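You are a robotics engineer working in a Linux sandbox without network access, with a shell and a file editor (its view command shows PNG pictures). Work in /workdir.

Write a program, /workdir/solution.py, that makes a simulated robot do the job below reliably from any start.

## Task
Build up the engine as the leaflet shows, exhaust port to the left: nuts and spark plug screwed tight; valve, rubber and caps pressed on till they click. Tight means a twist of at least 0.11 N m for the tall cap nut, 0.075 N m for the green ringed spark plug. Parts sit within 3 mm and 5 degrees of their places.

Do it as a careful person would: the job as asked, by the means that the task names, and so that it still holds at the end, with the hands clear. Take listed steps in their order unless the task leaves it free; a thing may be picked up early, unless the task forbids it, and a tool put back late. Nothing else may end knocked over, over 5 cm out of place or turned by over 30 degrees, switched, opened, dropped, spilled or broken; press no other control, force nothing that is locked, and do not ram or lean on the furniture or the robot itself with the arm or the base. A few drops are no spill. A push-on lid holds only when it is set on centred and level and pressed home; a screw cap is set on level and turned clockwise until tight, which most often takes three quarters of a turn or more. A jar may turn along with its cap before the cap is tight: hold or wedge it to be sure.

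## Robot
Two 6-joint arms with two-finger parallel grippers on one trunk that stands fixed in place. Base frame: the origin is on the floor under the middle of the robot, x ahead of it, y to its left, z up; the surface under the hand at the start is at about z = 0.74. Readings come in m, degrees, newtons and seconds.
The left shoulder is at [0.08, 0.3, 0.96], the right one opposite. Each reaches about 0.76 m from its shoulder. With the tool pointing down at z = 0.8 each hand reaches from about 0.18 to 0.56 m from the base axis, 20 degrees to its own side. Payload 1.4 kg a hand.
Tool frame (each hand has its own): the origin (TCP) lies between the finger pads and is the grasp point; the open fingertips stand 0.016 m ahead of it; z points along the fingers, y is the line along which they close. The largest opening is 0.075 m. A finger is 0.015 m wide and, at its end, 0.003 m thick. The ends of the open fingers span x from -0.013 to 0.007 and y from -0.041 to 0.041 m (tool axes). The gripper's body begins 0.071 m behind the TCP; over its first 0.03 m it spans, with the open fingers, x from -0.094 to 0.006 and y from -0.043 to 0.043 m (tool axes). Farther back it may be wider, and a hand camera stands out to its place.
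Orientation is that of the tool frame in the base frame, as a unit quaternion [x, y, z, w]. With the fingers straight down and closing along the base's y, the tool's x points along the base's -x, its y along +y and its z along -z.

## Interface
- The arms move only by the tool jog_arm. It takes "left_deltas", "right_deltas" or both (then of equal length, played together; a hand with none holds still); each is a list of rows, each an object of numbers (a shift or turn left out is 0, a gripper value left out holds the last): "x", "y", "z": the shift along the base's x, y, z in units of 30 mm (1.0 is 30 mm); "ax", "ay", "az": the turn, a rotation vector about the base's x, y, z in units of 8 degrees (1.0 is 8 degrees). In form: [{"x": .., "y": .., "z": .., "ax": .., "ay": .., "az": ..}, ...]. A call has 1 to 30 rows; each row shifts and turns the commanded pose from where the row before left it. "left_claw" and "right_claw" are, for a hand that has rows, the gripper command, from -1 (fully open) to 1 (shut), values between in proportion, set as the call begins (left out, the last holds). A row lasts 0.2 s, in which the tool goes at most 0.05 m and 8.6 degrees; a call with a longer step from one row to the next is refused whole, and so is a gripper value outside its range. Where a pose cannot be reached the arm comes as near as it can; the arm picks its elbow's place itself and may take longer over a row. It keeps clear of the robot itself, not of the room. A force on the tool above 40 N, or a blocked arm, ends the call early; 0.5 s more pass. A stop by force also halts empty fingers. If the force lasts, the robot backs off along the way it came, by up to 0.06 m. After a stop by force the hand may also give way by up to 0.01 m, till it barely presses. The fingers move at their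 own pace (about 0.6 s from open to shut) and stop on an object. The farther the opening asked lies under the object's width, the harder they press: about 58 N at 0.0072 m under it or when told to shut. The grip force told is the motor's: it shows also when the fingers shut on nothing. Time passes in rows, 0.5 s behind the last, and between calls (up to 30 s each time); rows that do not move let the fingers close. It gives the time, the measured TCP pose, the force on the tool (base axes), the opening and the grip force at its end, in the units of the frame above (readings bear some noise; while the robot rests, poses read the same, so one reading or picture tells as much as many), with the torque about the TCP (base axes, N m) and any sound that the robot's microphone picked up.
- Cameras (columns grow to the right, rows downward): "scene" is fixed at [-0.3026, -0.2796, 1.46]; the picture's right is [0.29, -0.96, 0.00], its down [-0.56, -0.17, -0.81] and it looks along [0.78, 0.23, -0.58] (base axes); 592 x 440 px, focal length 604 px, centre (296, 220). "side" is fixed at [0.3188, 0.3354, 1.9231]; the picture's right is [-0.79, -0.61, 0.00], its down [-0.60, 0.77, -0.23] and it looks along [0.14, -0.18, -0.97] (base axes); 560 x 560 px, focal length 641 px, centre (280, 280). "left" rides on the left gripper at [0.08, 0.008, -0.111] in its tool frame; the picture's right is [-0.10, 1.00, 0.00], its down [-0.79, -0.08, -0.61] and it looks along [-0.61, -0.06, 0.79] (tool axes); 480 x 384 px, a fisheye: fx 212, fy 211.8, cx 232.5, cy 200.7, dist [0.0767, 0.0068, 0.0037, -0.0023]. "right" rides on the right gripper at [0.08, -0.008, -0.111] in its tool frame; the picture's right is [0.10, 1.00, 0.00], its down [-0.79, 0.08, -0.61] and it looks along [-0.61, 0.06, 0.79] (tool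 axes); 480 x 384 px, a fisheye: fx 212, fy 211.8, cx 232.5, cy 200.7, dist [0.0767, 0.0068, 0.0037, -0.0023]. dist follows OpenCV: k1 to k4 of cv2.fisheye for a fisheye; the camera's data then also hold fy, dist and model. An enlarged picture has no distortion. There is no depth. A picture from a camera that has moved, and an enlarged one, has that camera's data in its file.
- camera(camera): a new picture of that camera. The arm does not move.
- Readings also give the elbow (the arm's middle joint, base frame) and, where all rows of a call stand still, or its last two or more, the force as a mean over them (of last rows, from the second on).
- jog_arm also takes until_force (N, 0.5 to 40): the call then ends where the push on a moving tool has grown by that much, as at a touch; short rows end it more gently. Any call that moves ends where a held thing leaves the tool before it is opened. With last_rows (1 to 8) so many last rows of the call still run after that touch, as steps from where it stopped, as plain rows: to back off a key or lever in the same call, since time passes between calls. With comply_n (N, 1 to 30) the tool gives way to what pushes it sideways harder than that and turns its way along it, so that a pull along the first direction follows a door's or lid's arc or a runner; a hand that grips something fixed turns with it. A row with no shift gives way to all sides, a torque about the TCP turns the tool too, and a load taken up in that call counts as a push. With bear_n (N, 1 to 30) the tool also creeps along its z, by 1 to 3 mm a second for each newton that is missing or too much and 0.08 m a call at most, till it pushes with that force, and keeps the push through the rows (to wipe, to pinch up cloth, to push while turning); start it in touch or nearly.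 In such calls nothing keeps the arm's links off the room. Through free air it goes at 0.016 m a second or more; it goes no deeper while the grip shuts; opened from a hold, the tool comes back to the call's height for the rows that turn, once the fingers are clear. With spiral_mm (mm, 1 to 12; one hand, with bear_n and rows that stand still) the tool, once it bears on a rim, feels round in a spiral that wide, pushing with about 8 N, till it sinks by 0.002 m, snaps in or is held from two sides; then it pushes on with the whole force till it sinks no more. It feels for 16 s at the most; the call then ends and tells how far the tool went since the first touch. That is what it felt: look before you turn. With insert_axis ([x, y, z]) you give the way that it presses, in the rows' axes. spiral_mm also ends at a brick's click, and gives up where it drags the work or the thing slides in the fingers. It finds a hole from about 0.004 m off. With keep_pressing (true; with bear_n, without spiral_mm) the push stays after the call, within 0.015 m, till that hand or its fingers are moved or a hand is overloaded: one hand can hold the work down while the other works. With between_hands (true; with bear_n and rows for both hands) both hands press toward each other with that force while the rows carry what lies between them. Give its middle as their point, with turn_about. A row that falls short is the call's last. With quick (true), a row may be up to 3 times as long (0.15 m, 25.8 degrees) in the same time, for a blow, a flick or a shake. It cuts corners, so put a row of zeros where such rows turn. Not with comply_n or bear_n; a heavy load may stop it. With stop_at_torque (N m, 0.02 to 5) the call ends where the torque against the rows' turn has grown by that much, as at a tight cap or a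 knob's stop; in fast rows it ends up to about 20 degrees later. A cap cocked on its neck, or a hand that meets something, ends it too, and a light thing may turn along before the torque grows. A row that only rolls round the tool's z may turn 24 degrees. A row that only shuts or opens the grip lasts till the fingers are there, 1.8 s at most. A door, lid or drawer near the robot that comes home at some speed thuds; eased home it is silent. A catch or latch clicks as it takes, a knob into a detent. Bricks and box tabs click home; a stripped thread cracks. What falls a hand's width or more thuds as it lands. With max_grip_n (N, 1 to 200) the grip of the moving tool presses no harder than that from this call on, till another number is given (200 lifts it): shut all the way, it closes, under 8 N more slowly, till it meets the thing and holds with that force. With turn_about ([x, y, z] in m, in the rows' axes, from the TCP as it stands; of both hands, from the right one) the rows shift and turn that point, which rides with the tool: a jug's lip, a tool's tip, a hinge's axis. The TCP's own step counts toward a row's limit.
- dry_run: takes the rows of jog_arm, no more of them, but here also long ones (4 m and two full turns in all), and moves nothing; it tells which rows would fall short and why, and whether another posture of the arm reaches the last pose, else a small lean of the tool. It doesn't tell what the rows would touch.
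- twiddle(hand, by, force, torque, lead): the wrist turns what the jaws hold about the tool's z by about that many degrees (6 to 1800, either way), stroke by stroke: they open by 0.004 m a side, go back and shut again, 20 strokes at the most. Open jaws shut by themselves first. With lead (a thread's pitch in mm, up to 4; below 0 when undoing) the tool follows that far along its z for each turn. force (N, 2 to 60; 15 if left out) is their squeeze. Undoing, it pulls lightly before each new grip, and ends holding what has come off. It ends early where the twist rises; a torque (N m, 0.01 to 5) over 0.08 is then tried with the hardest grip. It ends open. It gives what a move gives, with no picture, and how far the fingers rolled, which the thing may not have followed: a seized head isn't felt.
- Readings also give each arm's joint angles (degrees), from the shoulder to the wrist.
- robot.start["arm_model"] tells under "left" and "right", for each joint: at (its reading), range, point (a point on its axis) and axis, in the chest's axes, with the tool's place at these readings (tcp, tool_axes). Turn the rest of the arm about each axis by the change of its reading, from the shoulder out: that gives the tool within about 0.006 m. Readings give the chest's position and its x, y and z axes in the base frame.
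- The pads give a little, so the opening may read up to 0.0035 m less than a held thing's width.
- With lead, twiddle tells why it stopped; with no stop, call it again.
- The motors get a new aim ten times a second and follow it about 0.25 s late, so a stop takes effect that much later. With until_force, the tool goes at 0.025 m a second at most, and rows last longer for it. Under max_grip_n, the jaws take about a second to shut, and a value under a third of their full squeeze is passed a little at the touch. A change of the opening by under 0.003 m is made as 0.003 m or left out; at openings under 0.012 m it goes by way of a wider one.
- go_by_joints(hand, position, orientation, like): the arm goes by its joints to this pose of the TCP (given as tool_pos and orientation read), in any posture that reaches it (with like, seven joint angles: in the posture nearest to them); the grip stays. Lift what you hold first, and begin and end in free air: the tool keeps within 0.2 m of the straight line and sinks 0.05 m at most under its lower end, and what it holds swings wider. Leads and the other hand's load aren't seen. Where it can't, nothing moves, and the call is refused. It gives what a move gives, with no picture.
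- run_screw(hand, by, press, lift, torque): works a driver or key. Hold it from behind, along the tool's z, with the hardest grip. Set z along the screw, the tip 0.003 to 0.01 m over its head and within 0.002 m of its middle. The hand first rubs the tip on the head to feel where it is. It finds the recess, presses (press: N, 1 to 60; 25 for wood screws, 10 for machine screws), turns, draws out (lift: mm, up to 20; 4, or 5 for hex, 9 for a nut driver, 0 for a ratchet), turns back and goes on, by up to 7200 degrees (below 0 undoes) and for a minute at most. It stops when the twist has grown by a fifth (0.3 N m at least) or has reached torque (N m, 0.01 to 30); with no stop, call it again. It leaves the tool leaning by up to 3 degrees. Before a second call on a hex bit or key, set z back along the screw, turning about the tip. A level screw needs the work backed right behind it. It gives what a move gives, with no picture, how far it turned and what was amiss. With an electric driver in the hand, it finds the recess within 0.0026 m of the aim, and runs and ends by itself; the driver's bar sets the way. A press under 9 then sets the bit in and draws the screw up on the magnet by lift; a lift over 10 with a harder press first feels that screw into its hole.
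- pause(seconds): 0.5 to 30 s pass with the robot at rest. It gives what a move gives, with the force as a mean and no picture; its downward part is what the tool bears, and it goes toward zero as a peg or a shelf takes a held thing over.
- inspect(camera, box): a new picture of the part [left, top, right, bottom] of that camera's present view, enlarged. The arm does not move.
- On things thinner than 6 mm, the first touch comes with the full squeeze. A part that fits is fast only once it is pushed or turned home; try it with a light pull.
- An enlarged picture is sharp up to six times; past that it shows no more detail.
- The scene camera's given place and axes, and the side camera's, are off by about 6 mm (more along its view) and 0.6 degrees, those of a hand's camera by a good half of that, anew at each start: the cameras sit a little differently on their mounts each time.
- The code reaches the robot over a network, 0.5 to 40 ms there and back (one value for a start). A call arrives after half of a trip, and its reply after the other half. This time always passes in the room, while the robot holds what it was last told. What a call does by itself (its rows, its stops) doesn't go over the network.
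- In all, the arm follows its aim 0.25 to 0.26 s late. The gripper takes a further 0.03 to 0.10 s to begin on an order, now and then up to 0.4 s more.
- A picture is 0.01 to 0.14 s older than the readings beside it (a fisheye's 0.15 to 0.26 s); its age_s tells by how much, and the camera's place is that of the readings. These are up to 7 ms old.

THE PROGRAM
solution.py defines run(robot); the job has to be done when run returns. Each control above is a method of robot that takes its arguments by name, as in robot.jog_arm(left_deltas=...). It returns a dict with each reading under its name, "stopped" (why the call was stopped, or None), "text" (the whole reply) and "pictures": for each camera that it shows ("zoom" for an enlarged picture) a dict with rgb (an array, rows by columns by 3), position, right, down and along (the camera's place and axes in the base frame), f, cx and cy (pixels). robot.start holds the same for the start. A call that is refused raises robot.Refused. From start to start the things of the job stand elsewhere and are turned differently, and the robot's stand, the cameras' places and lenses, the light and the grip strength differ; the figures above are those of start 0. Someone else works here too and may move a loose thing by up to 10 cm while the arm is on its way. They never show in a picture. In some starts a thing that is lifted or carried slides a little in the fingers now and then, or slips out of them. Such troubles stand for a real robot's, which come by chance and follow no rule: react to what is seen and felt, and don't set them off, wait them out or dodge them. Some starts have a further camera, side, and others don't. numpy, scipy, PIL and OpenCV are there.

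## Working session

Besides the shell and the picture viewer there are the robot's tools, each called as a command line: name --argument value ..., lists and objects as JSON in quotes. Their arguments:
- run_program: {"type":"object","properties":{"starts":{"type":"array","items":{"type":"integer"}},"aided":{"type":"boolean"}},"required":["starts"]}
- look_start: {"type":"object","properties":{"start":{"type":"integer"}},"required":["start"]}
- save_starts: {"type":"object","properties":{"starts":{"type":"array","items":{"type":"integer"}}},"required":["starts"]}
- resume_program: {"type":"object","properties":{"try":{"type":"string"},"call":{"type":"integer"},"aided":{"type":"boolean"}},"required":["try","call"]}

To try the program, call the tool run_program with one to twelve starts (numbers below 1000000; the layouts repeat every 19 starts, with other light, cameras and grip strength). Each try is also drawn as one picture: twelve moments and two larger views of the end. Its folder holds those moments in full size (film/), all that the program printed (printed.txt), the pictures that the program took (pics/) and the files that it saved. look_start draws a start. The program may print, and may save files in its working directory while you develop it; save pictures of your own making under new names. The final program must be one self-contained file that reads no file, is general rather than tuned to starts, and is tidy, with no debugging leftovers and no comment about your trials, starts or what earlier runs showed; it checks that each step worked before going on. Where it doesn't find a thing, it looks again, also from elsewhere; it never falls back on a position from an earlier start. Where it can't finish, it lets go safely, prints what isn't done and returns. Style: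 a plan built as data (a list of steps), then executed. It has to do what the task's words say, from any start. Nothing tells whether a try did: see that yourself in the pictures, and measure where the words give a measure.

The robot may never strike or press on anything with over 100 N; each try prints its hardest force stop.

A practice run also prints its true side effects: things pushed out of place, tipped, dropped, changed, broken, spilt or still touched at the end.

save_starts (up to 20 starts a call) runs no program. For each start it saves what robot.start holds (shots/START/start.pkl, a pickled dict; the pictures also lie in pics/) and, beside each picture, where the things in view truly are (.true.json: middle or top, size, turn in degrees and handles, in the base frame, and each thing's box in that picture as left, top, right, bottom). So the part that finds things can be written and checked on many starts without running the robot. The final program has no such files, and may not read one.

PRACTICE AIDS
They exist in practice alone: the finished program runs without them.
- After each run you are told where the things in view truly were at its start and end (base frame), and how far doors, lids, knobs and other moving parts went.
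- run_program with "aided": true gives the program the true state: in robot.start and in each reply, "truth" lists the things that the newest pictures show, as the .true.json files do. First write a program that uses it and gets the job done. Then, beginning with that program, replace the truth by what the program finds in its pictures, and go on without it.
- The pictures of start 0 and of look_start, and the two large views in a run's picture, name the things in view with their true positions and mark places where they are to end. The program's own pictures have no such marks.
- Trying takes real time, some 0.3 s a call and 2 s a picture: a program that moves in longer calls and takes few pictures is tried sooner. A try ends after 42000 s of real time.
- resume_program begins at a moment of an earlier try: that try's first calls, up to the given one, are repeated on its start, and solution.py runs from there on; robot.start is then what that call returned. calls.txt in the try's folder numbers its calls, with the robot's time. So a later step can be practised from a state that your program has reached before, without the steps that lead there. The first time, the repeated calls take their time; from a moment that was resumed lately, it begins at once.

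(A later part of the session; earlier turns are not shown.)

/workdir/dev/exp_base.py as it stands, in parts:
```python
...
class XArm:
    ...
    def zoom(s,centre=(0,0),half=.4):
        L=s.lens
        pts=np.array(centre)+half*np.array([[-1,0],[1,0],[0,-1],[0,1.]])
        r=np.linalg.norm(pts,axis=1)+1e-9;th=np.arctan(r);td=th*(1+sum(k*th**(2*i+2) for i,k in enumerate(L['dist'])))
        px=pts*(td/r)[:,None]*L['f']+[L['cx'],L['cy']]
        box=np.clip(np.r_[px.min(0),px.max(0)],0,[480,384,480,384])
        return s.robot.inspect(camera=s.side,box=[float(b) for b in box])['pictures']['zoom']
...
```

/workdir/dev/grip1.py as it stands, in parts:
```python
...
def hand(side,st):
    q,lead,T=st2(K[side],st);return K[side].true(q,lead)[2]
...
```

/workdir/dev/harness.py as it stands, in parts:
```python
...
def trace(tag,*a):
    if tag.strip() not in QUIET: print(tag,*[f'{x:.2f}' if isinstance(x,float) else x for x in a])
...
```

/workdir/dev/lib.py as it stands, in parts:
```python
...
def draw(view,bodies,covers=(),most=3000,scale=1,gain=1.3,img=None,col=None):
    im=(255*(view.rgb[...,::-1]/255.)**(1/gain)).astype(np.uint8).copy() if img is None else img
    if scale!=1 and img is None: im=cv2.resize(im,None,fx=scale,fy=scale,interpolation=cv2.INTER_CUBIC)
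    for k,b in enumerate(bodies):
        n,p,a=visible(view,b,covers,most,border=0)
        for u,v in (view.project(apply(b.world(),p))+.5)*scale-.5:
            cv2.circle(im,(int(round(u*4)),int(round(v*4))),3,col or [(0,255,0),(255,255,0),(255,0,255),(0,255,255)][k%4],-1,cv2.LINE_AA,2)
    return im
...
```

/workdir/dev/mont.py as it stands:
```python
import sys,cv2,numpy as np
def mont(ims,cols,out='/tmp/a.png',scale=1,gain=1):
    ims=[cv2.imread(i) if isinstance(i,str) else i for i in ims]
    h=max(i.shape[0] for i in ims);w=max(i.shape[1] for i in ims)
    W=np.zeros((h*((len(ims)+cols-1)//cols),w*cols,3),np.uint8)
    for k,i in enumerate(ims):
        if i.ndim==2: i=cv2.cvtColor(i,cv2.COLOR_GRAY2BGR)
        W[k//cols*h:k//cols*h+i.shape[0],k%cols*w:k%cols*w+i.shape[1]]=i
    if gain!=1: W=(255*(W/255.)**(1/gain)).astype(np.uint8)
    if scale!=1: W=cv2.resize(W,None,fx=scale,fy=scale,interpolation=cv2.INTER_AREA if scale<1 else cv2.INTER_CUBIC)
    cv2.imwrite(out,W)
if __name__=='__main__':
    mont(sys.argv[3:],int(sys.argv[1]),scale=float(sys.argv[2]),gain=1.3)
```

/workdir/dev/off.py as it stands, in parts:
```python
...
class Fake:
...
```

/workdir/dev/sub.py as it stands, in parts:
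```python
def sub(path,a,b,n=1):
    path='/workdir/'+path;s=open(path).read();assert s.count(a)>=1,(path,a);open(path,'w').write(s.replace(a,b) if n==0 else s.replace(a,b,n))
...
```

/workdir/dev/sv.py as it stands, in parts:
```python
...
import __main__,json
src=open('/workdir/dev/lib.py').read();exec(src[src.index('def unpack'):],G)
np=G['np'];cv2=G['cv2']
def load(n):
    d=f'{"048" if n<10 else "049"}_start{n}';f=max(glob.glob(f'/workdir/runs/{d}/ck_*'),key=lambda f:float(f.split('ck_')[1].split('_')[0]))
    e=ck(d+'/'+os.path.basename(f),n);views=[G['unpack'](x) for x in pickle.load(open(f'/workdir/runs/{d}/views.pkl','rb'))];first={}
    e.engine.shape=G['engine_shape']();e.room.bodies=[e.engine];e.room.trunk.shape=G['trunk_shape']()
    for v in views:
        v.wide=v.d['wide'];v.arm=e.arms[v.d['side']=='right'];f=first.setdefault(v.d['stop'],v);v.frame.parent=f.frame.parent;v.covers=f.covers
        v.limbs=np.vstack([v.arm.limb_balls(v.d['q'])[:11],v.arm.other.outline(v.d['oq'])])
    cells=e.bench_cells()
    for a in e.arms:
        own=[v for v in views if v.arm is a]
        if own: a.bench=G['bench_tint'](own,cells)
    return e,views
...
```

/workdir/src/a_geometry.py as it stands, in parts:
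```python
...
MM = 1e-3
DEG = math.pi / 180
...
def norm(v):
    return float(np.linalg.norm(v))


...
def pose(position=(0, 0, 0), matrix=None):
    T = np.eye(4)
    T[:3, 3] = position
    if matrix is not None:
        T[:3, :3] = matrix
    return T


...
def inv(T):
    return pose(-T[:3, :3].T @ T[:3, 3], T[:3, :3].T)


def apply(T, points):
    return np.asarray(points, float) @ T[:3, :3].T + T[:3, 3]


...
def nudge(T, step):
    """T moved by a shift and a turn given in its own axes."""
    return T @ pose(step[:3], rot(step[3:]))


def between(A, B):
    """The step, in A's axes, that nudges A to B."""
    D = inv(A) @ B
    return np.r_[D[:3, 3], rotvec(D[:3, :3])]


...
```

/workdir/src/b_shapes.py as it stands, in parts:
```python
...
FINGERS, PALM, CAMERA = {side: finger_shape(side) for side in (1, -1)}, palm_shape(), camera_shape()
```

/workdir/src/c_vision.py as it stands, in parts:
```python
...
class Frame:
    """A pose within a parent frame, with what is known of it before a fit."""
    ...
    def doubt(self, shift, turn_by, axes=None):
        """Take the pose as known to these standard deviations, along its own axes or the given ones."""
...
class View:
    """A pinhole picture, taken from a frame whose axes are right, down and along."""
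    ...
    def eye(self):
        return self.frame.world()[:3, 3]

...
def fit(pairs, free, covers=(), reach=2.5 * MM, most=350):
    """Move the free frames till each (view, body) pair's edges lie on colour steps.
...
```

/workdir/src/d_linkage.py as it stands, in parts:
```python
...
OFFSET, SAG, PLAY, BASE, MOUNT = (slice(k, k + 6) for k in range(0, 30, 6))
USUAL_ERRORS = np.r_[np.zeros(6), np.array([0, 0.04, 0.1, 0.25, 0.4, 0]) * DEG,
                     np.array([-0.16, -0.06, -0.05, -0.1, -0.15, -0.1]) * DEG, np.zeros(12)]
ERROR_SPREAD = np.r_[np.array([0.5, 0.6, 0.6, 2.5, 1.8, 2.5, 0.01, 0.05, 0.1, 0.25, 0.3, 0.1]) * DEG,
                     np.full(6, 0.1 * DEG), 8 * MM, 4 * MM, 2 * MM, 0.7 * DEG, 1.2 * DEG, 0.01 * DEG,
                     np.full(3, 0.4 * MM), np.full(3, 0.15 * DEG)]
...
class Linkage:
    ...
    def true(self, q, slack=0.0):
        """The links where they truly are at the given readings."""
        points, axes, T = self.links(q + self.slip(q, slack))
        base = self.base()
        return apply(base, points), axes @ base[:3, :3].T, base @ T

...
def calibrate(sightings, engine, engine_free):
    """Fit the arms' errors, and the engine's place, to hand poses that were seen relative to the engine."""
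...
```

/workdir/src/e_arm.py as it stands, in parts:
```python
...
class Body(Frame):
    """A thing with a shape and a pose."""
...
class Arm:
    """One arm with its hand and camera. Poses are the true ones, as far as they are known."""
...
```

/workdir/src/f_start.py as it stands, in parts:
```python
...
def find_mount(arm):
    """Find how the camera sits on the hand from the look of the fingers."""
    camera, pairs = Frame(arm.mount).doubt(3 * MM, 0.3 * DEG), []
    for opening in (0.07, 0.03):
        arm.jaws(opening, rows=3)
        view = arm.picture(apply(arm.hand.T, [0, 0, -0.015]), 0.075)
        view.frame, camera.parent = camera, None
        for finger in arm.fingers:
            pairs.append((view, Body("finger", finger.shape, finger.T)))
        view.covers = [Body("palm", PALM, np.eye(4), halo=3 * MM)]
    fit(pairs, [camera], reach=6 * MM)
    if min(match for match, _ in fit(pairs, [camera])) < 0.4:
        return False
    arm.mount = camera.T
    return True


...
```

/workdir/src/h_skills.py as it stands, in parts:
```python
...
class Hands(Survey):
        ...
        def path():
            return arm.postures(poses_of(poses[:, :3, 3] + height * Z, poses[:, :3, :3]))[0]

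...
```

```bash
cd /workdir; sed -n 1,45p src/d_linkage.py | grep -v "^$" | head -32; cd dev; cat > t32.py <<'E'
from sv import *
import sys
np.set_printoptions(precision=1,suppress=True,linewidth=200)
for n in map(int,sys.argv[1:]):
    e,V=load(n)
    for a in e.arms:
        k=a.linkage;print(n,a.side,'off',k.errors[OFFSET]/DEG,'sag',k.errors[SAG]/DEG*10,'play',k.errors[PLAY]/DEG*10,'base',k.errors[BASE][:3]*1e3,k.errors[BASE][3:]/DEG,'mount',k.errors[MOUNT][:3]*1e3,k.errors[MOUNT][3:]/DEG)
        r=[]
        for l,q,sl,seen,sp in e.sightings:
            if l is k:
                T=nudge(k.true(q,sl)[2],k.errors[MOUNT]);p=apply(e.engine.T,[.05,0,.05]);r.append(norm(apply(e.engine.T@seen@inv(T),p)-p)*1e3)
        print('   res',np.array(r))
E
python3 t32.py 7 18 16 3
```

```text
# ---------------------------------------------------------------- an arm's joints
JOINTS = [0, 1, 3, 4, 5, 6]
DOWN = np.diag([-1.0, 1.0, -1.0])
MASSES = np.array([0, 1.47, 0.98, 0.47, 0.4, 0.9])
OFFSET, SAG, PLAY, BASE, MOUNT = (slice(k, k + 6) for k in range(0, 30, 6))
USUAL_ERRORS = np.r_[np.zeros(6), np.array([0, 0.04, 0.1, 0.25, 0.4, 0]) * DEG,
                     np.array([-0.16, -0.06, -0.05, -0.1, -0.15, -0.1]) * DEG, np.zeros(12)]
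ERROR_SPREAD = np.r_[np.array([0.5, 0.6, 0.6, 2.5, 1.8, 2.5, 0.01, 0.05, 0.1, 0.25, 0.3, 0.1]) * DEG,
                     np.full(6, 0.1 * DEG), 8 * MM, 4 * MM, 2 * MM, 0.7 * DEG, 1.2 * DEG, 0.01 * DEG,
                     np.full(3, 0.4 * MM), np.full(3, 0.15 * DEG)]
def turns(axis, angles):
    """The matrices that turn about one of the three axes."""
    R = np.zeros(np.shape(angles) + (3, 3))
    i, j = (axis + 1) % 3, (axis + 2) % 3
    R[..., axis, axis] = 1
    R[..., i, i] = R[..., j, j] = np.cos(angles)
    R[..., j, i] = np.sin(angles)
    R[..., i, j] = -R[..., j, i]
    return R
class Linkage:
    """The geometry of one arm, and the errors of its joint readings as learnt from pictures."""
    def __init__(self, start, side):
        model = start["arm_model"][side]
        rest = np.radians(model["at"])[JOINTS]
        points, axes = np.array(model["point"])[JOINTS], unit(np.array(model["axis"])[JOINTS])
        wrist = points[4] + axes[4] * np.dot(points[5] - points[4], axes[4])
        steps = np.diff(np.vstack([points[:4], wrist]), axis=0)
        self.bars = (steps[:, 2] + 1j * (steps @ np.cross(axes[1], Z))) * np.exp(-1j * np.r_[0, np.cumsum(rest[1:4])])
        self.foot = points[0] + start["chest position"]
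        self.tip = np.array(model["tool_axes"]) @ (model["tcp"] - wrist)
        self.limits = np.radians(model["range"])[JOINTS]
        self.limits[0] = -100 * DEG, 100 * DEG
7 left off [-0.5 -0.1 -0.   0.9 -1.5 -0.2] sag [ 0.   0.3  1.   2.5  4.4 -0. ] play [-1.3 -0.8 -0.3 -0.7 -1.4 -1.2] base [12.  -0.6  0.2] [-0.1 -0.6 -0. ] mount [-0.1 -0.   0. ] [0. 0. 0.]
   res [0.8 0.8 0.6 0.4 0.2 0.6 0.7]
7 right off [ 0.9  0.3  0.2 -3.2  0.3  0. ] sag [ 0.   0.  -0.5 -8.7  3.7 -0. ] play [-1.6 -0.2  0.2  0.  -1.4 -1.4] base [-12.    0.6  -0.8] [-1.4 -0.2  0. ] mount [-1.4  1.4  0.6] [ 0.1  0.  -0.1]
   res [4.8 7.  1.3 1.1 2.2 0.8 0.4]
18 left off [ 0.3  1.2 -1.   0.1  0.6  4.2] sag [ 0.   0.2 -0.4  3.2 10.9 -0. ] play [-1.7  0.  -0.  -2.2 -2.2 -1.4] base [-5.   0.7  3.3] [-0.3 -0.5  0. ] mount [ 1.2 -0.6 -1. ] [-0.1  0.1  0.1]
   res [4.2 2.9 0.6 2.5 3.2 2.4 2.1]
18 right off [-0.4 -0.3 -0.1 -1.9 -1.6 -2.5] sag [0.  0.4 0.9 2.2 5.  0. ] play [-1.6 -0.7 -1.  -0.8 -1.8 -1.7] base [ 5.  -0.7  1.3] [-0.4 -0.6 -0. ] mount [ 0.3 -0.1 -0.1] [-0.1 -0.1  0. ]
   res [0.2 0.3 0.3 0.3 0.6 0.5 0.6]
16 left off [-0.3  0.1  0.   3.3 -3.  -0.5] sag [ 0.   0.5  1.   2.7  4.6 -0. ] play [-1.6 -1.4 -0.3 -0.8 -2.1 -1.8] base [-8.  -0.6  0.1] [ 0.1 -0.7 -0. ] mount [-0.   0.1 -0. ] [ 0.  -0.1 -0. ]
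   res [0.3 0.7 1.4 0.2 0.6 0.2 0.1]
16 right off [-0.  -0.1  0.3  5.9 -1.7 -0.3] sag [ 0.   0.2  1.4  1.4  5.3 -0. ] play [-2.1 -0.8 -0.3 -0.7 -1.1 -2. ] base [ 8.   0.6 -0.7] [-0.7 -0.2 -0. ] mount [-0.   0.1  0. ] [-0.1  0.1 -0. ]
   res [0.8 0.7 0.4 0.6 1.  1.5 1.3]
3 left off [-0.1 -0.1 -0.1 -3.5  1.4 -1.6] sag [ 0.   0.3  0.5  1.7  4.6 -0. ] play [-1.5 -0.6 -0.7 -0.6 -1.5 -1.2] base [-11.9   2.6  -0.1] [ 0.2 -0.8 -0. ] mount [ 0.1  0.  -0.1] [-0.1 -0.2 -0. ]
   res [0.2 0.5 0.3 0.4 0.3 0.7 0.1]
3 right off [-0.4 -0.1 -0.1  3.1 -1.  -0.3] sag [0.  0.3 1.  2.6 4.  0. ] play [-1.5 -0.9 -0.4 -0.7 -1.2 -1. ] base [11.9 -2.6  0.5] [ 0.1 -0.  -0. ] mount [ 0.1 -0.1 -0. ] [-0.1 -0.   0. ]
   res [0.4 0.6 0.1 0.2 0.3 0.2 0.4]
```

```bash
cd /workdir/dev; cat > t33.py <<'E'
from sv import *
import sys,itertools
np.set_printoptions(precision=1,suppress=True,linewidth=200)
for n,side in ((7,1),(18,0)):
    e,V=load(n);k=e.arms[side].linkage;E0=e.engine.T.copy()
    own=[s for s in e.sightings if s[0] is k];rest=[s for s in e.sightings if s[0] is not k]
    out=[]
    for m in (1,2):
      for drop in itertools.combinations(range(len(own)),m):
        k.errors=USUAL_ERRORS.copy();e.engine.T=E0.copy()
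        for _ in range(2): calibrate(rest+[s for i,s in enumerate(own) if i not in drop],e.engine,True)
        r=[]
        for l,q,sl,seen,sp in own:
            T=nudge(k.true(q,sl)[2],k.errors[MOUNT]);p=apply(e.engine.T,[.05,0,.05]);r.append(norm(apply(e.engine.T@seen@inv(T),p)-p)*1e3)
        r=np.array(r);out.append((np.delete(r,drop).max()+m,drop,r,k.errors[OFFSET]/DEG,k.errors[SAG]/DEG*10))
    for o in sorted(out,key=lambda o:o[0])[:3]: print(n,*o[1:])
    for s in own: print(s[1]/DEG,s[2],np.sqrt(np.diag(s[4]))[:3]*1e3)
E
python3 t33.py; ls ../runs/048_start7 | head -20; grep -c . ../runs/048_start7/calls.txt; sed -n 1,75p ../runs/048_start7/calls.txt | cut -c1-60 | paste - - - | cut -c1-170
```

```text
7 (0, 1) [14.2 12.2  1.3  0.5  3.1  0.4  1.1] [ 0.6  0.2  0.3 -4.1 -0.2 -0.9] [ 0.   0.4  1.2 -0.2  3.8  0. ]
7 (2,) [4.4 6.3 2.8 1.3 2.3 0.6 0.6] [ 1.1  0.3  0.  -3.2  0.5  0.4] [ 0.   0.  -0.8 -9.4  4.  -0. ]
7 (2, 6) [4.1 5.6 3.1 1.5 2.5 0.4 1.8] [ 1.1  0.3  0.  -3.2  0.6  0.5] [ 0.  -0.  -0.8 -9.7  3.8 -0. ]
[ 19.  -11.7 111.9  44.6  75.5 -20.1] [ 1.   1.  -1.  -0.9 -1.  -1. ] [0.3 0.2 0.2]
[ 19.9   1.9  93.6  60.5  77.7 -18.7] [ 1.  1. -1.  1.  1.  1.] [0.3 0.2 0.2]
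[ 21.2   4.6  88.8  69.8  75.1 -81.1] [ 1.   1.  -0.9  1.  -1.  -1. ] [0.2 0.2 0.2]
[ 27.   16.9  83.   70.3  78.8 -92.2] [ 1.   0.7 -0.8 -0.   1.  -1. ] [0.1 0.2 0.2]
[  30.3   21.9   74.6   77.6   83.6 -106. ] [ 1.  1. -1.  1.  1. -1.] [0.1 0.2 0.2]
[ 26.6  17.5  81.6  70.8  78.6 -93.1] [-1.  -0.9  0.6 -0.9 -1.   1. ] [0.1 0.2 0.2]
[ 28.9  17.1  75.5  74.8  82.7 -76. ] [ 1.  -0.9 -0.9  1.   1.   1. ] [0.2 0.2 0.2]
18 (4,) [3.7 2.2 1.  3.5 4.7 3.  1.7] [ 0.2  0.9 -0.8  0.1  0.4  4.1] [ 0.   0.2 -0.2  2.5  9.6 -0. ]
18 (3,) [3.6 2.1 1.  4.1 4.2 2.5 2.1] [ 0.2  0.8 -0.9  0.2  0.3  4.1] [ 0.   0.5 -0.4  2.6  9.8 -0. ]
18 (6,) [4.2 2.9 0.5 2.7 3.1 1.6 4.4] [ 0.2  1.1 -1.1  0.   0.4  4.2] [ 0.   0.5 -0.5  3.8  9.6 -0. ]
[-21.   17.1  80.4  53.5 115.1  37.8] [-1.  1. -1. -1.  1.  1.] [0.2 0.1 0.2]
[-27.7  10.1  91.5  44.8 104.5  17.1] [-1.  -1.   0.9 -1.  -1.  -1. ] [0.2 0.1 0.2]
[-36.3  12.2  94.2  36.5  88.8  -5. ] [-1.   1.   0.6 -0.9 -1.  -1. ] [0.2 0.1 0.2]
[-43.6  14.5  91.   39.8  75.8 -22.7] [-1.  1. -1.  1. -1. -1.] [0.2 0.1 0.2]
[-46.6  24.9  80.   45.4  65.8 -39.5] [-1.   0.9 -1.   1.  -1.  -1. ] [0.2 0.1 0.2]
[-39.7  30.4  67.1  54.8  79.8 -21.7] [ 1.  1. -1.  1.  1.  1.] [0.2 0.1 0.2]
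[-32.1  30.4  67.9  54.   98.   11.1] [ 1.  -0.7  0.7 -0.9  1.   1. ] [0.1 0.1 0.2]
calls.txt
ck_102.0_109.pkl
ck_51.8_49.pkl
film
film.png
log.txt
moves.pkl
pics
printed.txt
replies.txt
solution.py
views.pkl
109
1 2.0 s jog_arm	2 3.5 s jog_arm	3 3.5 s inspect
4 5.1 s jog_arm	5 5.1 s inspect	6 6.1 s jog_arm
7 8.0 s jog_arm	8 9.3 s jog_arm	9 9.3 s inspect
10 10.7 s jog_arm	11 10.7 s inspect	12 12.1 s jog_arm
13 13.6 s jog_arm	14 13.7 s inspect	15 15.0 s jog_arm
16 15.0 s inspect	17 16.0 s jog_arm	18 16.0 s inspect
19 16.3 s inspect	20 18.3 s jog_arm	21 21.1 s jog_arm
22 21.2 s inspect	23 23.1 s jog_arm	24 23.1 s inspect
25 25.4 s jog_arm	26 25.4 s inspect	27 27.3 s jog_arm
28 27.3 s inspect	29 29.2 s jog_arm	30 29.2 s inspect
31 31.1 s jog_arm	32 31.1 s inspect	33 33.0 s jog_arm
34 33.1 s inspect	35 36.1 s jog_arm	36 38.9 s jog_arm
37 39.0 s inspect	38 40.9 s jog_arm	39 40.9 s inspect
40 44.1 s jog_arm	41 44.1 s inspect	42 46.0 s jog_arm
43 46.0 s inspect	44 48.0 s jog_arm	45 48.0 s inspect
46 50.1 s jog_arm	47 50.1 s inspect	48 51.8 s jog_arm
49 51.8 s inspect	50 55.5 s jog_arm	51 59.1 s jog_arm
52 59.1 s inspect	53 59.1 s inspect	54 59.2 s inspect
55 59.2 s inspect	56 59.2 s inspect	57 62.2 s jog_arm
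58 64.5 s jog_arm	59 64.5 s inspect	60 64.5 s inspect
61 64.5 s inspect	62 64.6 s inspect	63 64.6 s inspect
64 67.4 s jog_arm	65 67.5 s inspect	66 67.5 s inspect
67 67.5 s inspect	68 67.5 s inspect	69 67.6 s inspect
70 67.6 s inspect	71 67.6 s inspect	72 67.7 s inspect
73 70.5 s jog_arm	74 73.7 s jog_arm	75 73.7 s inspect
```

```bash
cd /workdir/dev; ls ../runs/049_start18/pics | head -60 | tr '\n' ' '; sed -n 1,200p ../runs/049_start18/log.txt | head -20 | cut -c1-200; grep -n "^def \|^class " lib.py off.py harness.py | cut -c1-120
```

```text
000_left.json 000_left.png 000_right.json 000_right.png 000_scene.json 000_scene.png 000_side.json 000_side.png 003_zoom.json 003_zoom.png 005_zoom.json 005_zoom.png 009_zoom.json 009_zoom.png 011_zoom.json 011_zoom.png 016_zoom.json 016_zoom.png 018_zoom.json 018_zoom.png 020_zoom.json 020_zoom.png 024_zoom.json 024_zoom.png 027_zoom.json 027_zoom.png 029_zoom.json 029_zoom.png 031_zoom.json 031_zoom.png 034_zoom.json 034_zoom.png 036_zoom.json 036_zoom.png 038_zoom.json 038_zoom.png 042_zoom.json 042_zoom.png 044_zoom.json 044_zoom.png 047_zoom.json 047_zoom.png 049_zoom.json 049_zoom.png 051_zoom.json 051_zoom.png 054_zoom.json 054_zoom.png 056_zoom.json 056_zoom.png 060_zoom.json 060_zoom.png 061_zoom.json 061_zoom.png 062_zoom.json 062_zoom.png 063_zoom.json 063_zoom.png 064_zoom.json 064_zoom.png bearings 50.8 14 3.454478225
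CK call 48 t 51 cpu 3 bearings
stops 12 views 62
CK call 130 t 117 cpu 6 scanned
lib.py:5:def trace(*a): print(*a)
lib.py:6:def campose(P): return pose(P['position'],cv2.Rodrigues(cv2.Rodrigues(np.c_[P['right'],P['down'],P['along']])[0
lib.py:7:def draw(view,bodies,covers=(),most=3000,scale=1,gain=1.3,img=None,col=None):
lib.py:15:class Frozen:
lib.py:29:def shape_fit(builder,p,names,items,rounds=((10,3),(6,1.5),(4,1),(4,.8)),most=1200,prior=5.,refit=True):
lib.py:61:def undist(P,f=260,n=(560,480)):
lib.py:66:def unpack(d):
lib.py:70:def ortho(views,E,cell=.8,z=0.004,xr=(-570,520),yr=(-270,320)):
off.py:5:def boot(*extra):
off.py:7:class Fake:
off.py:11:def ck(pattern,n=9):
off.py:13:def why(arm,q,opening,skip=()):
off.py:21:def explain(arm,part,T,rise=.04):
harness.py:4:def trace(tag,*a):
harness.py:6:def record(tag,arm,path):
harness.py:8:class Counted:
harness.py:18:def _named():
harness.py:24:def checkpoint(state,label=''):
harness.py:32:def load_ck(path,robot=None):
harness.py:38:def restore():
harness.py:48:def pack(view,**kw):
harness.py:52:def show(view,bodies,name='',covers=()):
harness.py:58:def run(robot):
```

```bash
cd /workdir/dev; cat harness.py | cut -c1-200; cat > t34.py <<'E'
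from sv import *
from mont import mont
n=18;e,V=load(n);a=e.arms[0];own=[s for s in e.sightings if s[0] is a.linkage];ims=[]
for s,c in zip(own,(24,27,29,31,34,36)):
    P=json.load(open(f'/workdir/runs/049_start18/pics/{c:03d}_zoom.json'));P['rgb']=cv2.imread(f'/workdir/runs/049_start18/pics/{c:03d}_zoom.png')[...,::-1].copy()
    v=View(P,Frame(a.mount,Frame(e.engine.T@s[3])));ims.append(draw(v,[e.engine]));print(P.get('age_s'),P['f'])
mont(ims,3,scale=.9)
E
python3 t34.py
```

```text
import pickle,time,traceback,glob,os,sys
np.set_printoptions(precision=2,suppress=True,linewidth=170)
QUIET=set()
def trace(tag,*a):
    if tag.strip() not in QUIET: print(tag,*[f'{x:.2f}' if isinstance(x,float) else x for x in a])
def record(tag,arm,path):
    with open('moves.pkl','ab') as f: pickle.dump((tag,arm.side,path[-4:],arm.q,arm.aim,arm.linkage.weight(arm.q),arm.load.name if arm.load else None,np.r_[arm.reply[arm.side+'_ft_force'],arm.reply[ar
class Counted:
    def __init__(s,robot): s.robot=robot;s.start=robot.start;s.Refused=robot.Refused;s.n=0;s.last=robot.start;s.log=[]
    def __getattr__(s,k):
        f=getattr(s.robot,k)
        def call(**a):
            s.n+=1;r=f(**a)
            if 't' in r: s.last=r
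            with open('replies.txt','a') as o: o.write(f"{s.n} {k} {({x:(len(y) if x.endswith('deltas') else y) for x,y in a.items()})} stopped={r.get('stopped')} | "+' / '.join(l for l in r['text'].s
            return r
        return call
def _named():
    g={k:v for k,v in globals().items() if isinstance(v,(type,Shape)) or callable(v) and getattr(v,'__module__',None)==__name__ or type(v).__name__ in('Kind','Sort')}
    for k,v in list(g.items()):
        if type(v).__name__ in('Kind','Sort'): g[k+'.shape']=v.shape
    g.update({f'F{k}':v for k,v in FINGERS.items()})
    return g
def checkpoint(state,label=''):
    names={id(v):k for k,v in _named().items()};names[id(ROBOT)]='ROBOT'
    class P(pickle.Pickler):
        def persistent_id(s,o): return names.get(id(o))
    r=ROBOT.last
    with open(f"ck_{r['t']:.1f}_{ROBOT.n}.pkl",'wb') as f:
        pickle.dump((np.r_[r['left_tool_pos'],r['right_tool_pos']],ROBOT.n),f);P(f).dump(state)
    print(f"CK call {ROBOT.n} t {r['t']:.0f} cpu {time.process_time():.0f} {label}")
def load_ck(path,robot=None):
    names=_named();names['ROBOT']=robot
    class U(pickle.Unpickler):
        def persistent_load(s,k): return names[k]
    with open(path,'rb') as f:
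        n=pickle.load(f)[1];return U(f).load(),n
def restore():
    r=ROBOT.start
    if r['t']==0: return None
    here=np.r_[r['left_tool_pos'],r['right_tool_pos']]
    files=[f for f in sorted(glob.glob("/workdir/runs/*/ck_*.pkl"),reverse=True) if abs(float(f.split('ck_')[1].split('_')[0])-r['t'])<3+r['t']*.01]
    best=min(files,key=lambda f:round(norm(pickle.load(open(f,'rb'))[0]-here)*1000+.2*abs(float(f.split('ck_')[1].split('_')[0])-r['t']),1))
    state,ROBOT.n=load_ck(best,ROBOT);print('resumed',best,r['t'],(pickle.load(open(best,'rb'))[0]-here)*1000)
    if 'upgrade' in globals(): upgrade(state)
    for a in state.arms: a.read(r)
    return state
def pack(view,**kw):
    a=view.arm
    return dict(rgb=cv2.imencode('.png',view.rgb)[1],f=view.f,cx=view.centre[0]+.5,cy=view.centre[1]+.5,hand=view.frame.parent.T.copy(),mount=view.frame.T.copy(),
        side=a.side,opening=a.opening,q=a.q.copy(),oq=a.other.q.copy(),ohand=a.other.hand.T.copy(),oopening=a.other.opening,**kw)
def show(view,bodies,name='',covers=()):
    im=(255*(view.rgb[...,::-1]/255.)**(1/1.3)).astype(np.uint8).copy()
    for k,b in enumerate(bodies):
        n,p,a=visible(view,b,covers,250,border=0)
        for u,v in view.project(apply(b.world(),p)): cv2.circle(im,(int(round(u*4)),int(round(v*4))),3,[(0,255,0),(255,255,0),(255,0,255),(0,255,255)][k%4],-1,cv2.LINE_AA,2)
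    cv2.putText(im,f'{ROBOT.n} {name}',(4,14),0,.5,(0,255,255),1);cv2.imwrite(f'v{ROBOT.n:04d}_{len(glob.glob(f"v{ROBOT.n:04d}*"))}.jpg',im)
def run(robot):
    global ROBOT
    ROBOT=Counted(robot);out=sys.stdout;sys.stdout=open('log.txt','w',buffering=1)
    global STATE
    STATE=restore()
    try: script(ROBOT,STATE)
    except Exception:
        traceback.print_exc(file=sys.stdout)
        if STATE is not None: checkpoint(STATE,'crash')
    sys.stdout.close();sys.stdout=out;print(''.join(open('log.txt').readlines()[-3:])[-400:])Traceback (most recent call last):
  File "/workdir/dev/t34.py", line 6, in <module>
    v=View(P,Frame(a.mount,Frame(e.engine.T@s[3])));ims.append(draw(v,[e.engine]));print(P.get('age_s'),P['f'])
                                                               ^^^^
NameError: name 'draw' is not defined
```

View /tmp/a.png

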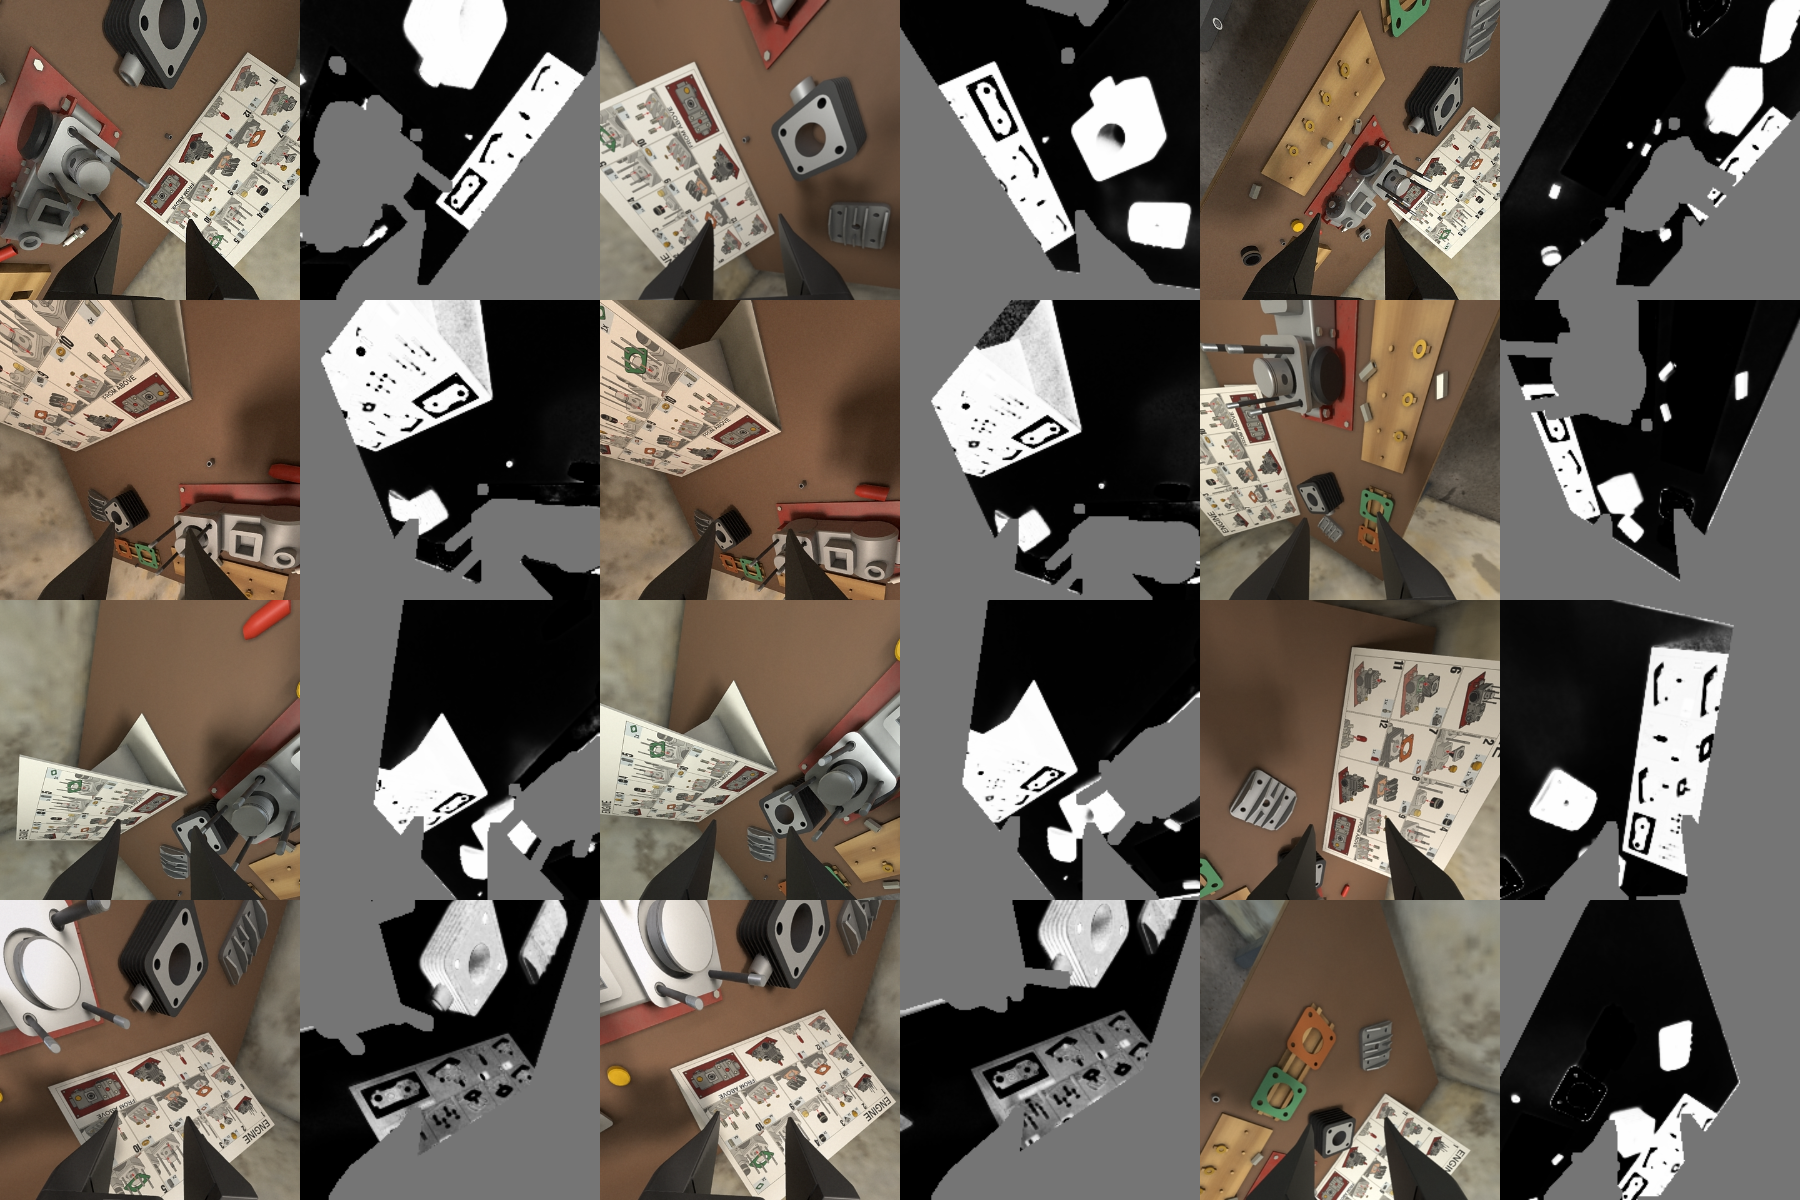

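```bash
cd /workdir/dev; sed -i "s/exec(src\[src.index('def unpack'):\],G)/exec(src[src.index('def unpack'):],G);exec(src[src.index('def draw'):src.index('class Frozen')],G)/" sv.py; sed -i 's/mont(ims,3,scale=.9)/mont(ims,3,scale=.8)/' t34.py; rm /tmp/a.png; python3 t34.py
```

```text
0.2 464.8
0.219 485.5
0.217 430.0
0.202 424.4
0.191 380.4
0.203 388.4
```

View /tmp/a.png

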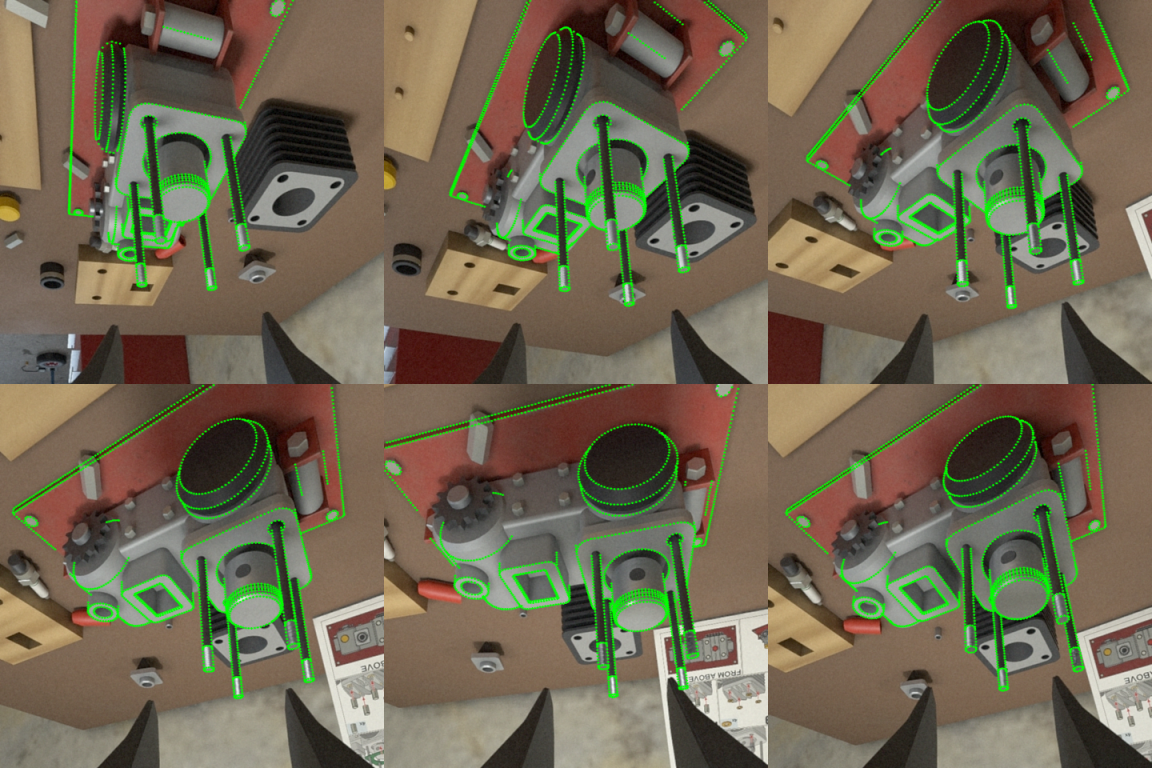

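```bash
cd /workdir/dev; cat > t35.py <<'E'
from sv import *
import sys,itertools
np.set_printoptions(precision=1,suppress=True,linewidth=200)
for n in range(19):
    e,V=load(n)
    for a in e.arms:
        nom=Arm(Fake(n),a.side,e.room).mount;d=between(nom,a.mount);k=a.linkage
        def res():
            r=[]
            for l,q,sl,seen,sp in e.sightings:
                if l is k:
                    T=nudge(k.true(q,sl)[2],k.errors[MOUNT]);p=apply(e.engine.T,[.05,0,.05]);r.append(norm(apply(e.engine.T@seen@inv(T),p)-p)*1e3)
            return np.sqrt(np.mean(np.square(r)))
        r0=res()
        if r0>1 or n<2:
            keep=ERROR_SPREAD.copy();ERROR_SPREAD[MOUNT]*=10;calibrate(e.sightings,e.engine,True);ERROR_SPREAD[:]=keep
            print(n,a.side,d[:3]*1e3,d[3:]/DEG,'res %.1f'%r0,'loose %.1f'%res(),k.errors[MOUNT][:3]*1e3,k.errors[MOUNT][3:]/DEG)
E
python3 t35.py
```

```text
0 left [ 3.7 -2.   7.3] [-0.1  0.1 -0.2] res 0.5 loose 0.5 [ 1.  -0.7 -0.6] [-0.  -0.5 -0.5]
0 right [ 3.  -3.9 -1.6] [-0.   0.1 -0.1] res 0.5 loose 0.5 [-0.5  0.3 -0.3] [ 0.5  0.  -0.7]
1 left [ 3.1 -0.9  0.2] [ 0.3  0.2 -0.2] res 0.4 loose 0.4 [ 1.1 -0.6 -0.6] [-0.3 -0.2  0.1]
1 right [ 3.4  7.6 -1.3] [ 0.2  0.2 -0.3] res 0.3 loose 0.3 [-0.  -0.8 -1. ] [-0.1 -0.  -0.8]
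4 left [-2.3  2.2 -1.1] [ 0.2 -0.1 -0.1] res 1.2 loose 1.2 [ 1.4  0.8 -0.6] [-0.2 -0.3  0.4]
7 right [0. 0. 0.] [0. 0. 0.] res 3.4 loose 0.4 [-8.6  6.3  5. ] [-0.1  0.1 -0.9]
17 left [ 0.1  2.3 -1.8] [-0.  -0.4 -0.4] res 1.0 loose 1.0 [-0.2 -0.9 -0.6] [-0.1 -0.2 -0. ]
18 left [0. 0. 0.] [0. 0. 0.] res 2.8 loose 0.3 [ 7.4 -4.8 -9.8] [-0.   0.2  1.5]
```

```bash
cd /workdir/dev; cat sub.py | head -20; sed -n 2,5p ../runs/048_start7/replies.txt | cut -c1-400; python3 - <<'E'
from sub import *
sub('src/f_start.py','''    camera, pairs = Frame(arm.mount).doubt(3 * MM, 0.3 * DEG), []
    for opening in (0.07, 0.03):
        arm.jaws(opening, rows=3)
        view = arm.picture(apply(arm.hand.T, [0, 0, -0.015]), 0.075)
        view.frame, camera.parent = camera, None
        for finger in arm.fingers:
            pairs.append((view, Body("finger", finger.shape, finger.T)))
        view.covers = [Body("palm", PALM, np.eye(4), halo=3 * MM)]
    fit(pairs, [camera], reach=6 * MM)
    if min(match for match, _ in fit(pairs, [camera])) < 0.4:
        return False
    arm.mount = camera.T
    return True
''','''    camera, pairs, results = Frame(arm.mount).doubt(4 * MM, 0.3 * DEG), [], []
    for opening in (0.07, 0.03):
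        arm.jaws(opening, rows=3)
        view = arm.picture(apply(arm.hand.T, [0, 0, -0.015]), 0.075)
        view.frame, view.covers = camera, [Body("palm", PALM, np.eye(4), halo=3 * MM)]
        pairs += [(view, Body("finger", finger.shape, finger.T)) for finger in arm.fingers]
    for offset in itertools.product((-5 * MM, 5 * MM), repeat=3):
        camera.T = nudge(arm.mount, np.r_[offset, 0, 0, 0])
        fit(pairs, [camera], reach=7 * MM)
        results.append((min(match for match, _ in fit(pairs, [camera])), camera.T))
    match, T = max(results, key=lambda result: result[0])
    trace('mount', np.array([m for m, _ in results]), between(arm.mount, T)[:3] * 1000)
    if match > 0.45:
        arm.mount = T
    return match > 0.45
''')
E
cat > t36.py <<'E'
from sv import *
import sys
np.set_printoptions(precision=2,suppress=True,linewidth=200)
for n in map(int,sys.argv[1:]):
    e,V=load(n);d=f'/workdir/runs/{"048" if n<10 else "049"}_start{n}'
    calls=[int(l.split()[0]) for l in open(d+'/replies.txt') if ' inspect ' in l]
    for a in e.arms:
        mine=[int(l.split()[0]) for l in open(d+'/replies.txt') if " inspect {'camera': '"+a.side in l][:2]
        old=a.mount;b=Arm(Fake(n),a.side,e.room);b.other=a.other
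        def jaws(o,rows=1):
            b.fingers=[Body("finger", shape, pose((0, side * o / 2, 0)), b.hand, 0.6 * MM) for side, shape in FINGERS.items()]
        def picture(p,r):
            c=mine.pop(0);P=json.load(open(f'{d}/pics/{c:03d}_zoom.json'));P['rgb']=cv2.imread(f'{d}/pics/{c:03d}_zoom.png')[...,::-1].copy();return View(P,None)
        b.jaws=jaws;b.picture=picture;print(n,end=' ');find_mount(b)
        if norm(between(old,b.mount)[:3])>1e-3: print('    differs',between(old,b.mount)[:3]*1e3)
E
python3 t36.py 7 18 0 1 2 3 4 5 6 8 9 10 11 12 13 14 15 16 17 2>&1 | cut -c1-100
```

```text
def sub(path,a,b,n=1):
    path='/workdir/'+path;s=open(path).read();assert s.count(a)>=1,(path,a);open(path,'w').write(s.replace(a,b) if n==0 else s.replace(a,b,n))
def cut(path,a,b,new):
    path='/workdir/'+path;s=open(path).read();i=s.index(a);j=s.index(b,i+1) if b else len(s);open(path,'w').write(s[:i]+new+s[j:])
2 jog_arm {'left_deltas': 3, 'left_claw': -0.8666666666666669, 'max_grip_n': 200} stopped=None | t: 3.5 / left joints allow a turn about the tool's z of: [120.0, -120.0]
3 inspect {'camera': 'left', 'box': [122.01506948539395, 98.06032283710384, 339.9396393593838, 317.1365597153462]} stopped=None | 1.88 times; it has an f, cx and cy of its own
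4 jog_arm {'left_deltas': 3, 'left_claw': 0.19999999999999996, 'max_grip_n': 200} stopped=None | t: 5.1 / left joints allow a turn about the tool's z of: [120.0, -120.0]
5 inspect {'camera': 'left', 'box': [122.01506948539395, 98.06032283710378, 339.9396393593838, 317.1365597153462]} stopped=None | 1.88 times; it has an f, cx and cy of its own
7 Traceback (most recent call last):
  File "/workdir/dev/t36.py", line 14, in <module>
    b.jaws=jaws;b.picture=picture;print(n,end=' ');find_mount(b)
                                                   ~~~~~~~~~~^^^
  File "/workdir/src/f_start.py", line 60, in find_mount
    view = arm.picture(apply(arm.hand.T, [0, 0, -0.015]), 0.075)
  File "/workdir/dev/t36.py", line 13, in picture
    c=mine.pop(0);P=json.load(open(f'{d}/pics/{c:03d}_zoom.json'));P['rgb']=cv2.imread(f'{d}/pics/{c
                              ~~~~^^^^^^^^^^^^^^^^^^^^^^^^^^^^^^^
FileNotFoundError: [Errno 2] No such file or directory: '/workdir/runs/048_start7/pics/005_zoom.json
```

```bash
cd /workdir/dev; ls ../runs/048_start7/pics | head -24 | tr '\n' ' '; python3 - <<'E'
from sub import *
sub('dev/t36.py','''mine=[int(l.split()[0]) for l in open(d+'/replies.txt') if " inspect {'camera': '"+a.side in l][:2]''','''mine=[int(os.path.basename(f)[:3]) for f in sorted(glob.glob(d+'/pics/*zoom.json'))[:8] if (json.load(open(f))['position'][1]>0)==(a.side=='left')][:2]''')
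E
python3 t36.py 7 18 0 1 2 3 4 5 6 8 9 10 11 12 13 14 15 16 17 2>&1 | cut -c1-100
```

```text
000_left.json 000_left.png 000_right.json 000_right.png 000_scene.json 000_scene.png 000_side.json 000_side.png 003_zoom.json 003_zoom.png 006_zoom.json 006_zoom.png 010_zoom.json 010_zoom.png 013_zoom.json 013_zoom.png 016_zoom.json 016_zoom.png 018_zoom.json 018_zoom.png 021_zoom.json 021_zoom.png 022_zoom.json 022_zoom.png 7 mount [0.9  0.9  0.9  0.9  0.16 0.16 0.2  0.14] [-1.26 -1.58  5.03]
7 mount [0.07 0.11 0.09 0.07 0.18 0.38 0.79 0.79] [ 6.08  2.9  12.48]
    differs [ 6.08  2.9  12.48]
18 mount [0.89 0.89 0.89 0.89 0.26 0.26 0.23 0.22] [ -5.97   2.16 -10.2 ]
    differs [ -5.97   2.16 -10.2 ]
18 mount [0.71 0.78 0.84 0.31 0.27 0.36 0.84 0.21] [0.36 0.65 0.47]
0 mount [0.2  0.11 0.17 0.14 0.73 0.73 0.72 0.73] [ 3.76 -2.03  7.29]
0 mount [0.2  0.09 0.13 0.12 0.78 0.78 0.78 0.62] [ 2.99 -3.89 -1.56]
1 mount [0.37 0.29 0.14 0.13 0.78 0.77 0.77 0.63] [ 3.1  -0.91  0.  ]
1 mount [0.07 0.09 0.06 0.12 0.27 0.29 0.82 0.82] [ 3.47  7.64 -1.54]
2 mount [0.77 0.77 0.77 0.18 0.17 0.18 0.16 0.16] [-2.78 -0.51 -3.42]
2 mount [0.87 0.87 0.87 0.28 0.14 0.87 0.13 0.19] [-0.57 -1.15 -1.92]
3 mount [0.78 0.78 0.78 0.13 0.78 0.57 0.12 0.13] [-1.15  0.37 -4.22]
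3 mount [0.18 0.2  0.09 0.06 0.82 0.82 0.81 0.1 ] [ 2.49 -0.3  -6.24]
4 mount [0.89 0.89 0.89 0.89 0.18 0.16 0.2  0.22] [-2.34  2.28 -1.3 ]
4 mount [0.13 0.12 0.77 0.12 0.28 0.77 0.77 0.07] [ 0.77  0.58 -1.34]
5 mount [0.31 0.3  0.23 0.23 0.9  0.9  0.51 0.39] [ 2.3  -2.83 -3.14]
5 mount [0.16 0.16 0.79 0.19 0.18 0.81 0.8  0.8 ] [1.84 3.56 0.01]
6 mount [0.16 0.22 0.15 0.13 0.91 0.91 0.91 0.91] [ 1.66  2.13 -1.51]
6 mount [0.77 0.77 0.77 0.34 0.22 0.17 0.12 0.11] [ 0.19 -3.23  4.2 ]
8 mount [0.76 0.76 0.3  0.14 0.17 0.23 0.21 0.22] [-2.21 -3.42 -3.92]
8 mount [0.14 0.14 0.83 0.83 0.35 0.84 0.84 0.84] [1.96 3.67 5.68]
9 mount [0.12 0.13 0.16 0.17 0.73 0.73 0.73 0.59] [ 2.6  -1.86  1.78]
9 mount [0.98 0.98 0.98 0.98 0.18 0.23 0.23 0.17] [-1.44 -0.93  0.63]
10 mount [0.32 0.31 0.23 0.19 0.28 0.28 0.7  0.71] [0.73 2.67 5.67]
10 mount [0.23 0.23 0.25 0.23 0.84 0.84 0.84 0.84] [ 2.56 -1.2   1.86]
11 mount [0.9  0.9  0.9  0.9  0.08 0.1  0.18 0.19] [-4.54 -1.39 -1.88]
11 mount [0.13 0.84 0.84 0.84 0.27 0.26 0.21 0.15] [-0.96  0.35  3.05]
12 mount [0.25 0.81 0.97 0.97 0.18 0.27 0.24 0.18] [-1.03  0.4   4.52]
12 mount [0.88 0.88 0.88 0.88 0.85 0.23 0.88 0.12] [-1.98  2.54 -0.29]
13 mount [0.35 0.32 0.23 0.23 0.21 0.9  0.9  0.9 ] [1.91 1.59 3.03]
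13 mount [0.91 0.91 0.91 0.15 0.91 0.91 0.91 0.46] [ 0.46  0.45 -4.05]
14 mount [0.91 0.91 0.09 0.14 0.92 0.91 0.92 0.2 ] [-0.46 -0.63 -0.11]
14 mount [0.29 0.27 0.14 0.13 0.29 0.89 0.89 0.89] [1.9  0.22 2.01]
15 mount [0.18 0.92 0.91 0.91 0.14 0.13 0.91 0.79] [-1.24 -0.92  9.09]
15 mount [0.23 0.21 0.76 0.76 0.39 0.36 0.27 0.18] [-0.24  1.45  3.95]
16 mount [0.24 0.79 0.16 0.13 0.28 0.79 0.45 0.42] [-1.41 -3.55  2.04]
16 mount [0.93 0.93 0.93 0.93 0.93 0.34 0.93 0.08] [-1.13  1.33  0.87]
17 mount [0.19 0.92 0.93 0.14 0.1  0.15 0.93 0.21] [ 0.12  2.33 -2.  ]
17 mount [0.75 0.75 0.72 0.33 0.19 0.75 0.15 0.14] [ 0.37 -4.75  2.06]
```

```bash
cd /workdir/dev; python3 - <<'E'
from sub import *
sub('src/f_start.py','itertools.product((-5 * MM, 5 * MM), repeat=3):','itertools.product((-9, -3, 3, 9), (-5, 5), (-6, 6)):')
sub('src/f_start.py','np.r_[offset, 0, 0, 0])','np.r_[offset, 0, 0, 0] * MM)')
sub('src/f_start.py','match > 0.45','match > 0.55',0)
sub('dev/sv.py','''d=f'{"048" if n<10 else "049"}_start{n}';''','''d=max(glob.glob(f'/workdir/runs/*_start{n}/views.pkl')).split('/')[-2];''')
E
python3 - <<'E'
import cv2,numpy as np
cv2.imwrite(f'/tmp/mb.png',np.vstack([cv2.imread(f'/tmp/s{n}.png')[60:] for n in (10,5,13)]))
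E
```

```text
(no output)
```

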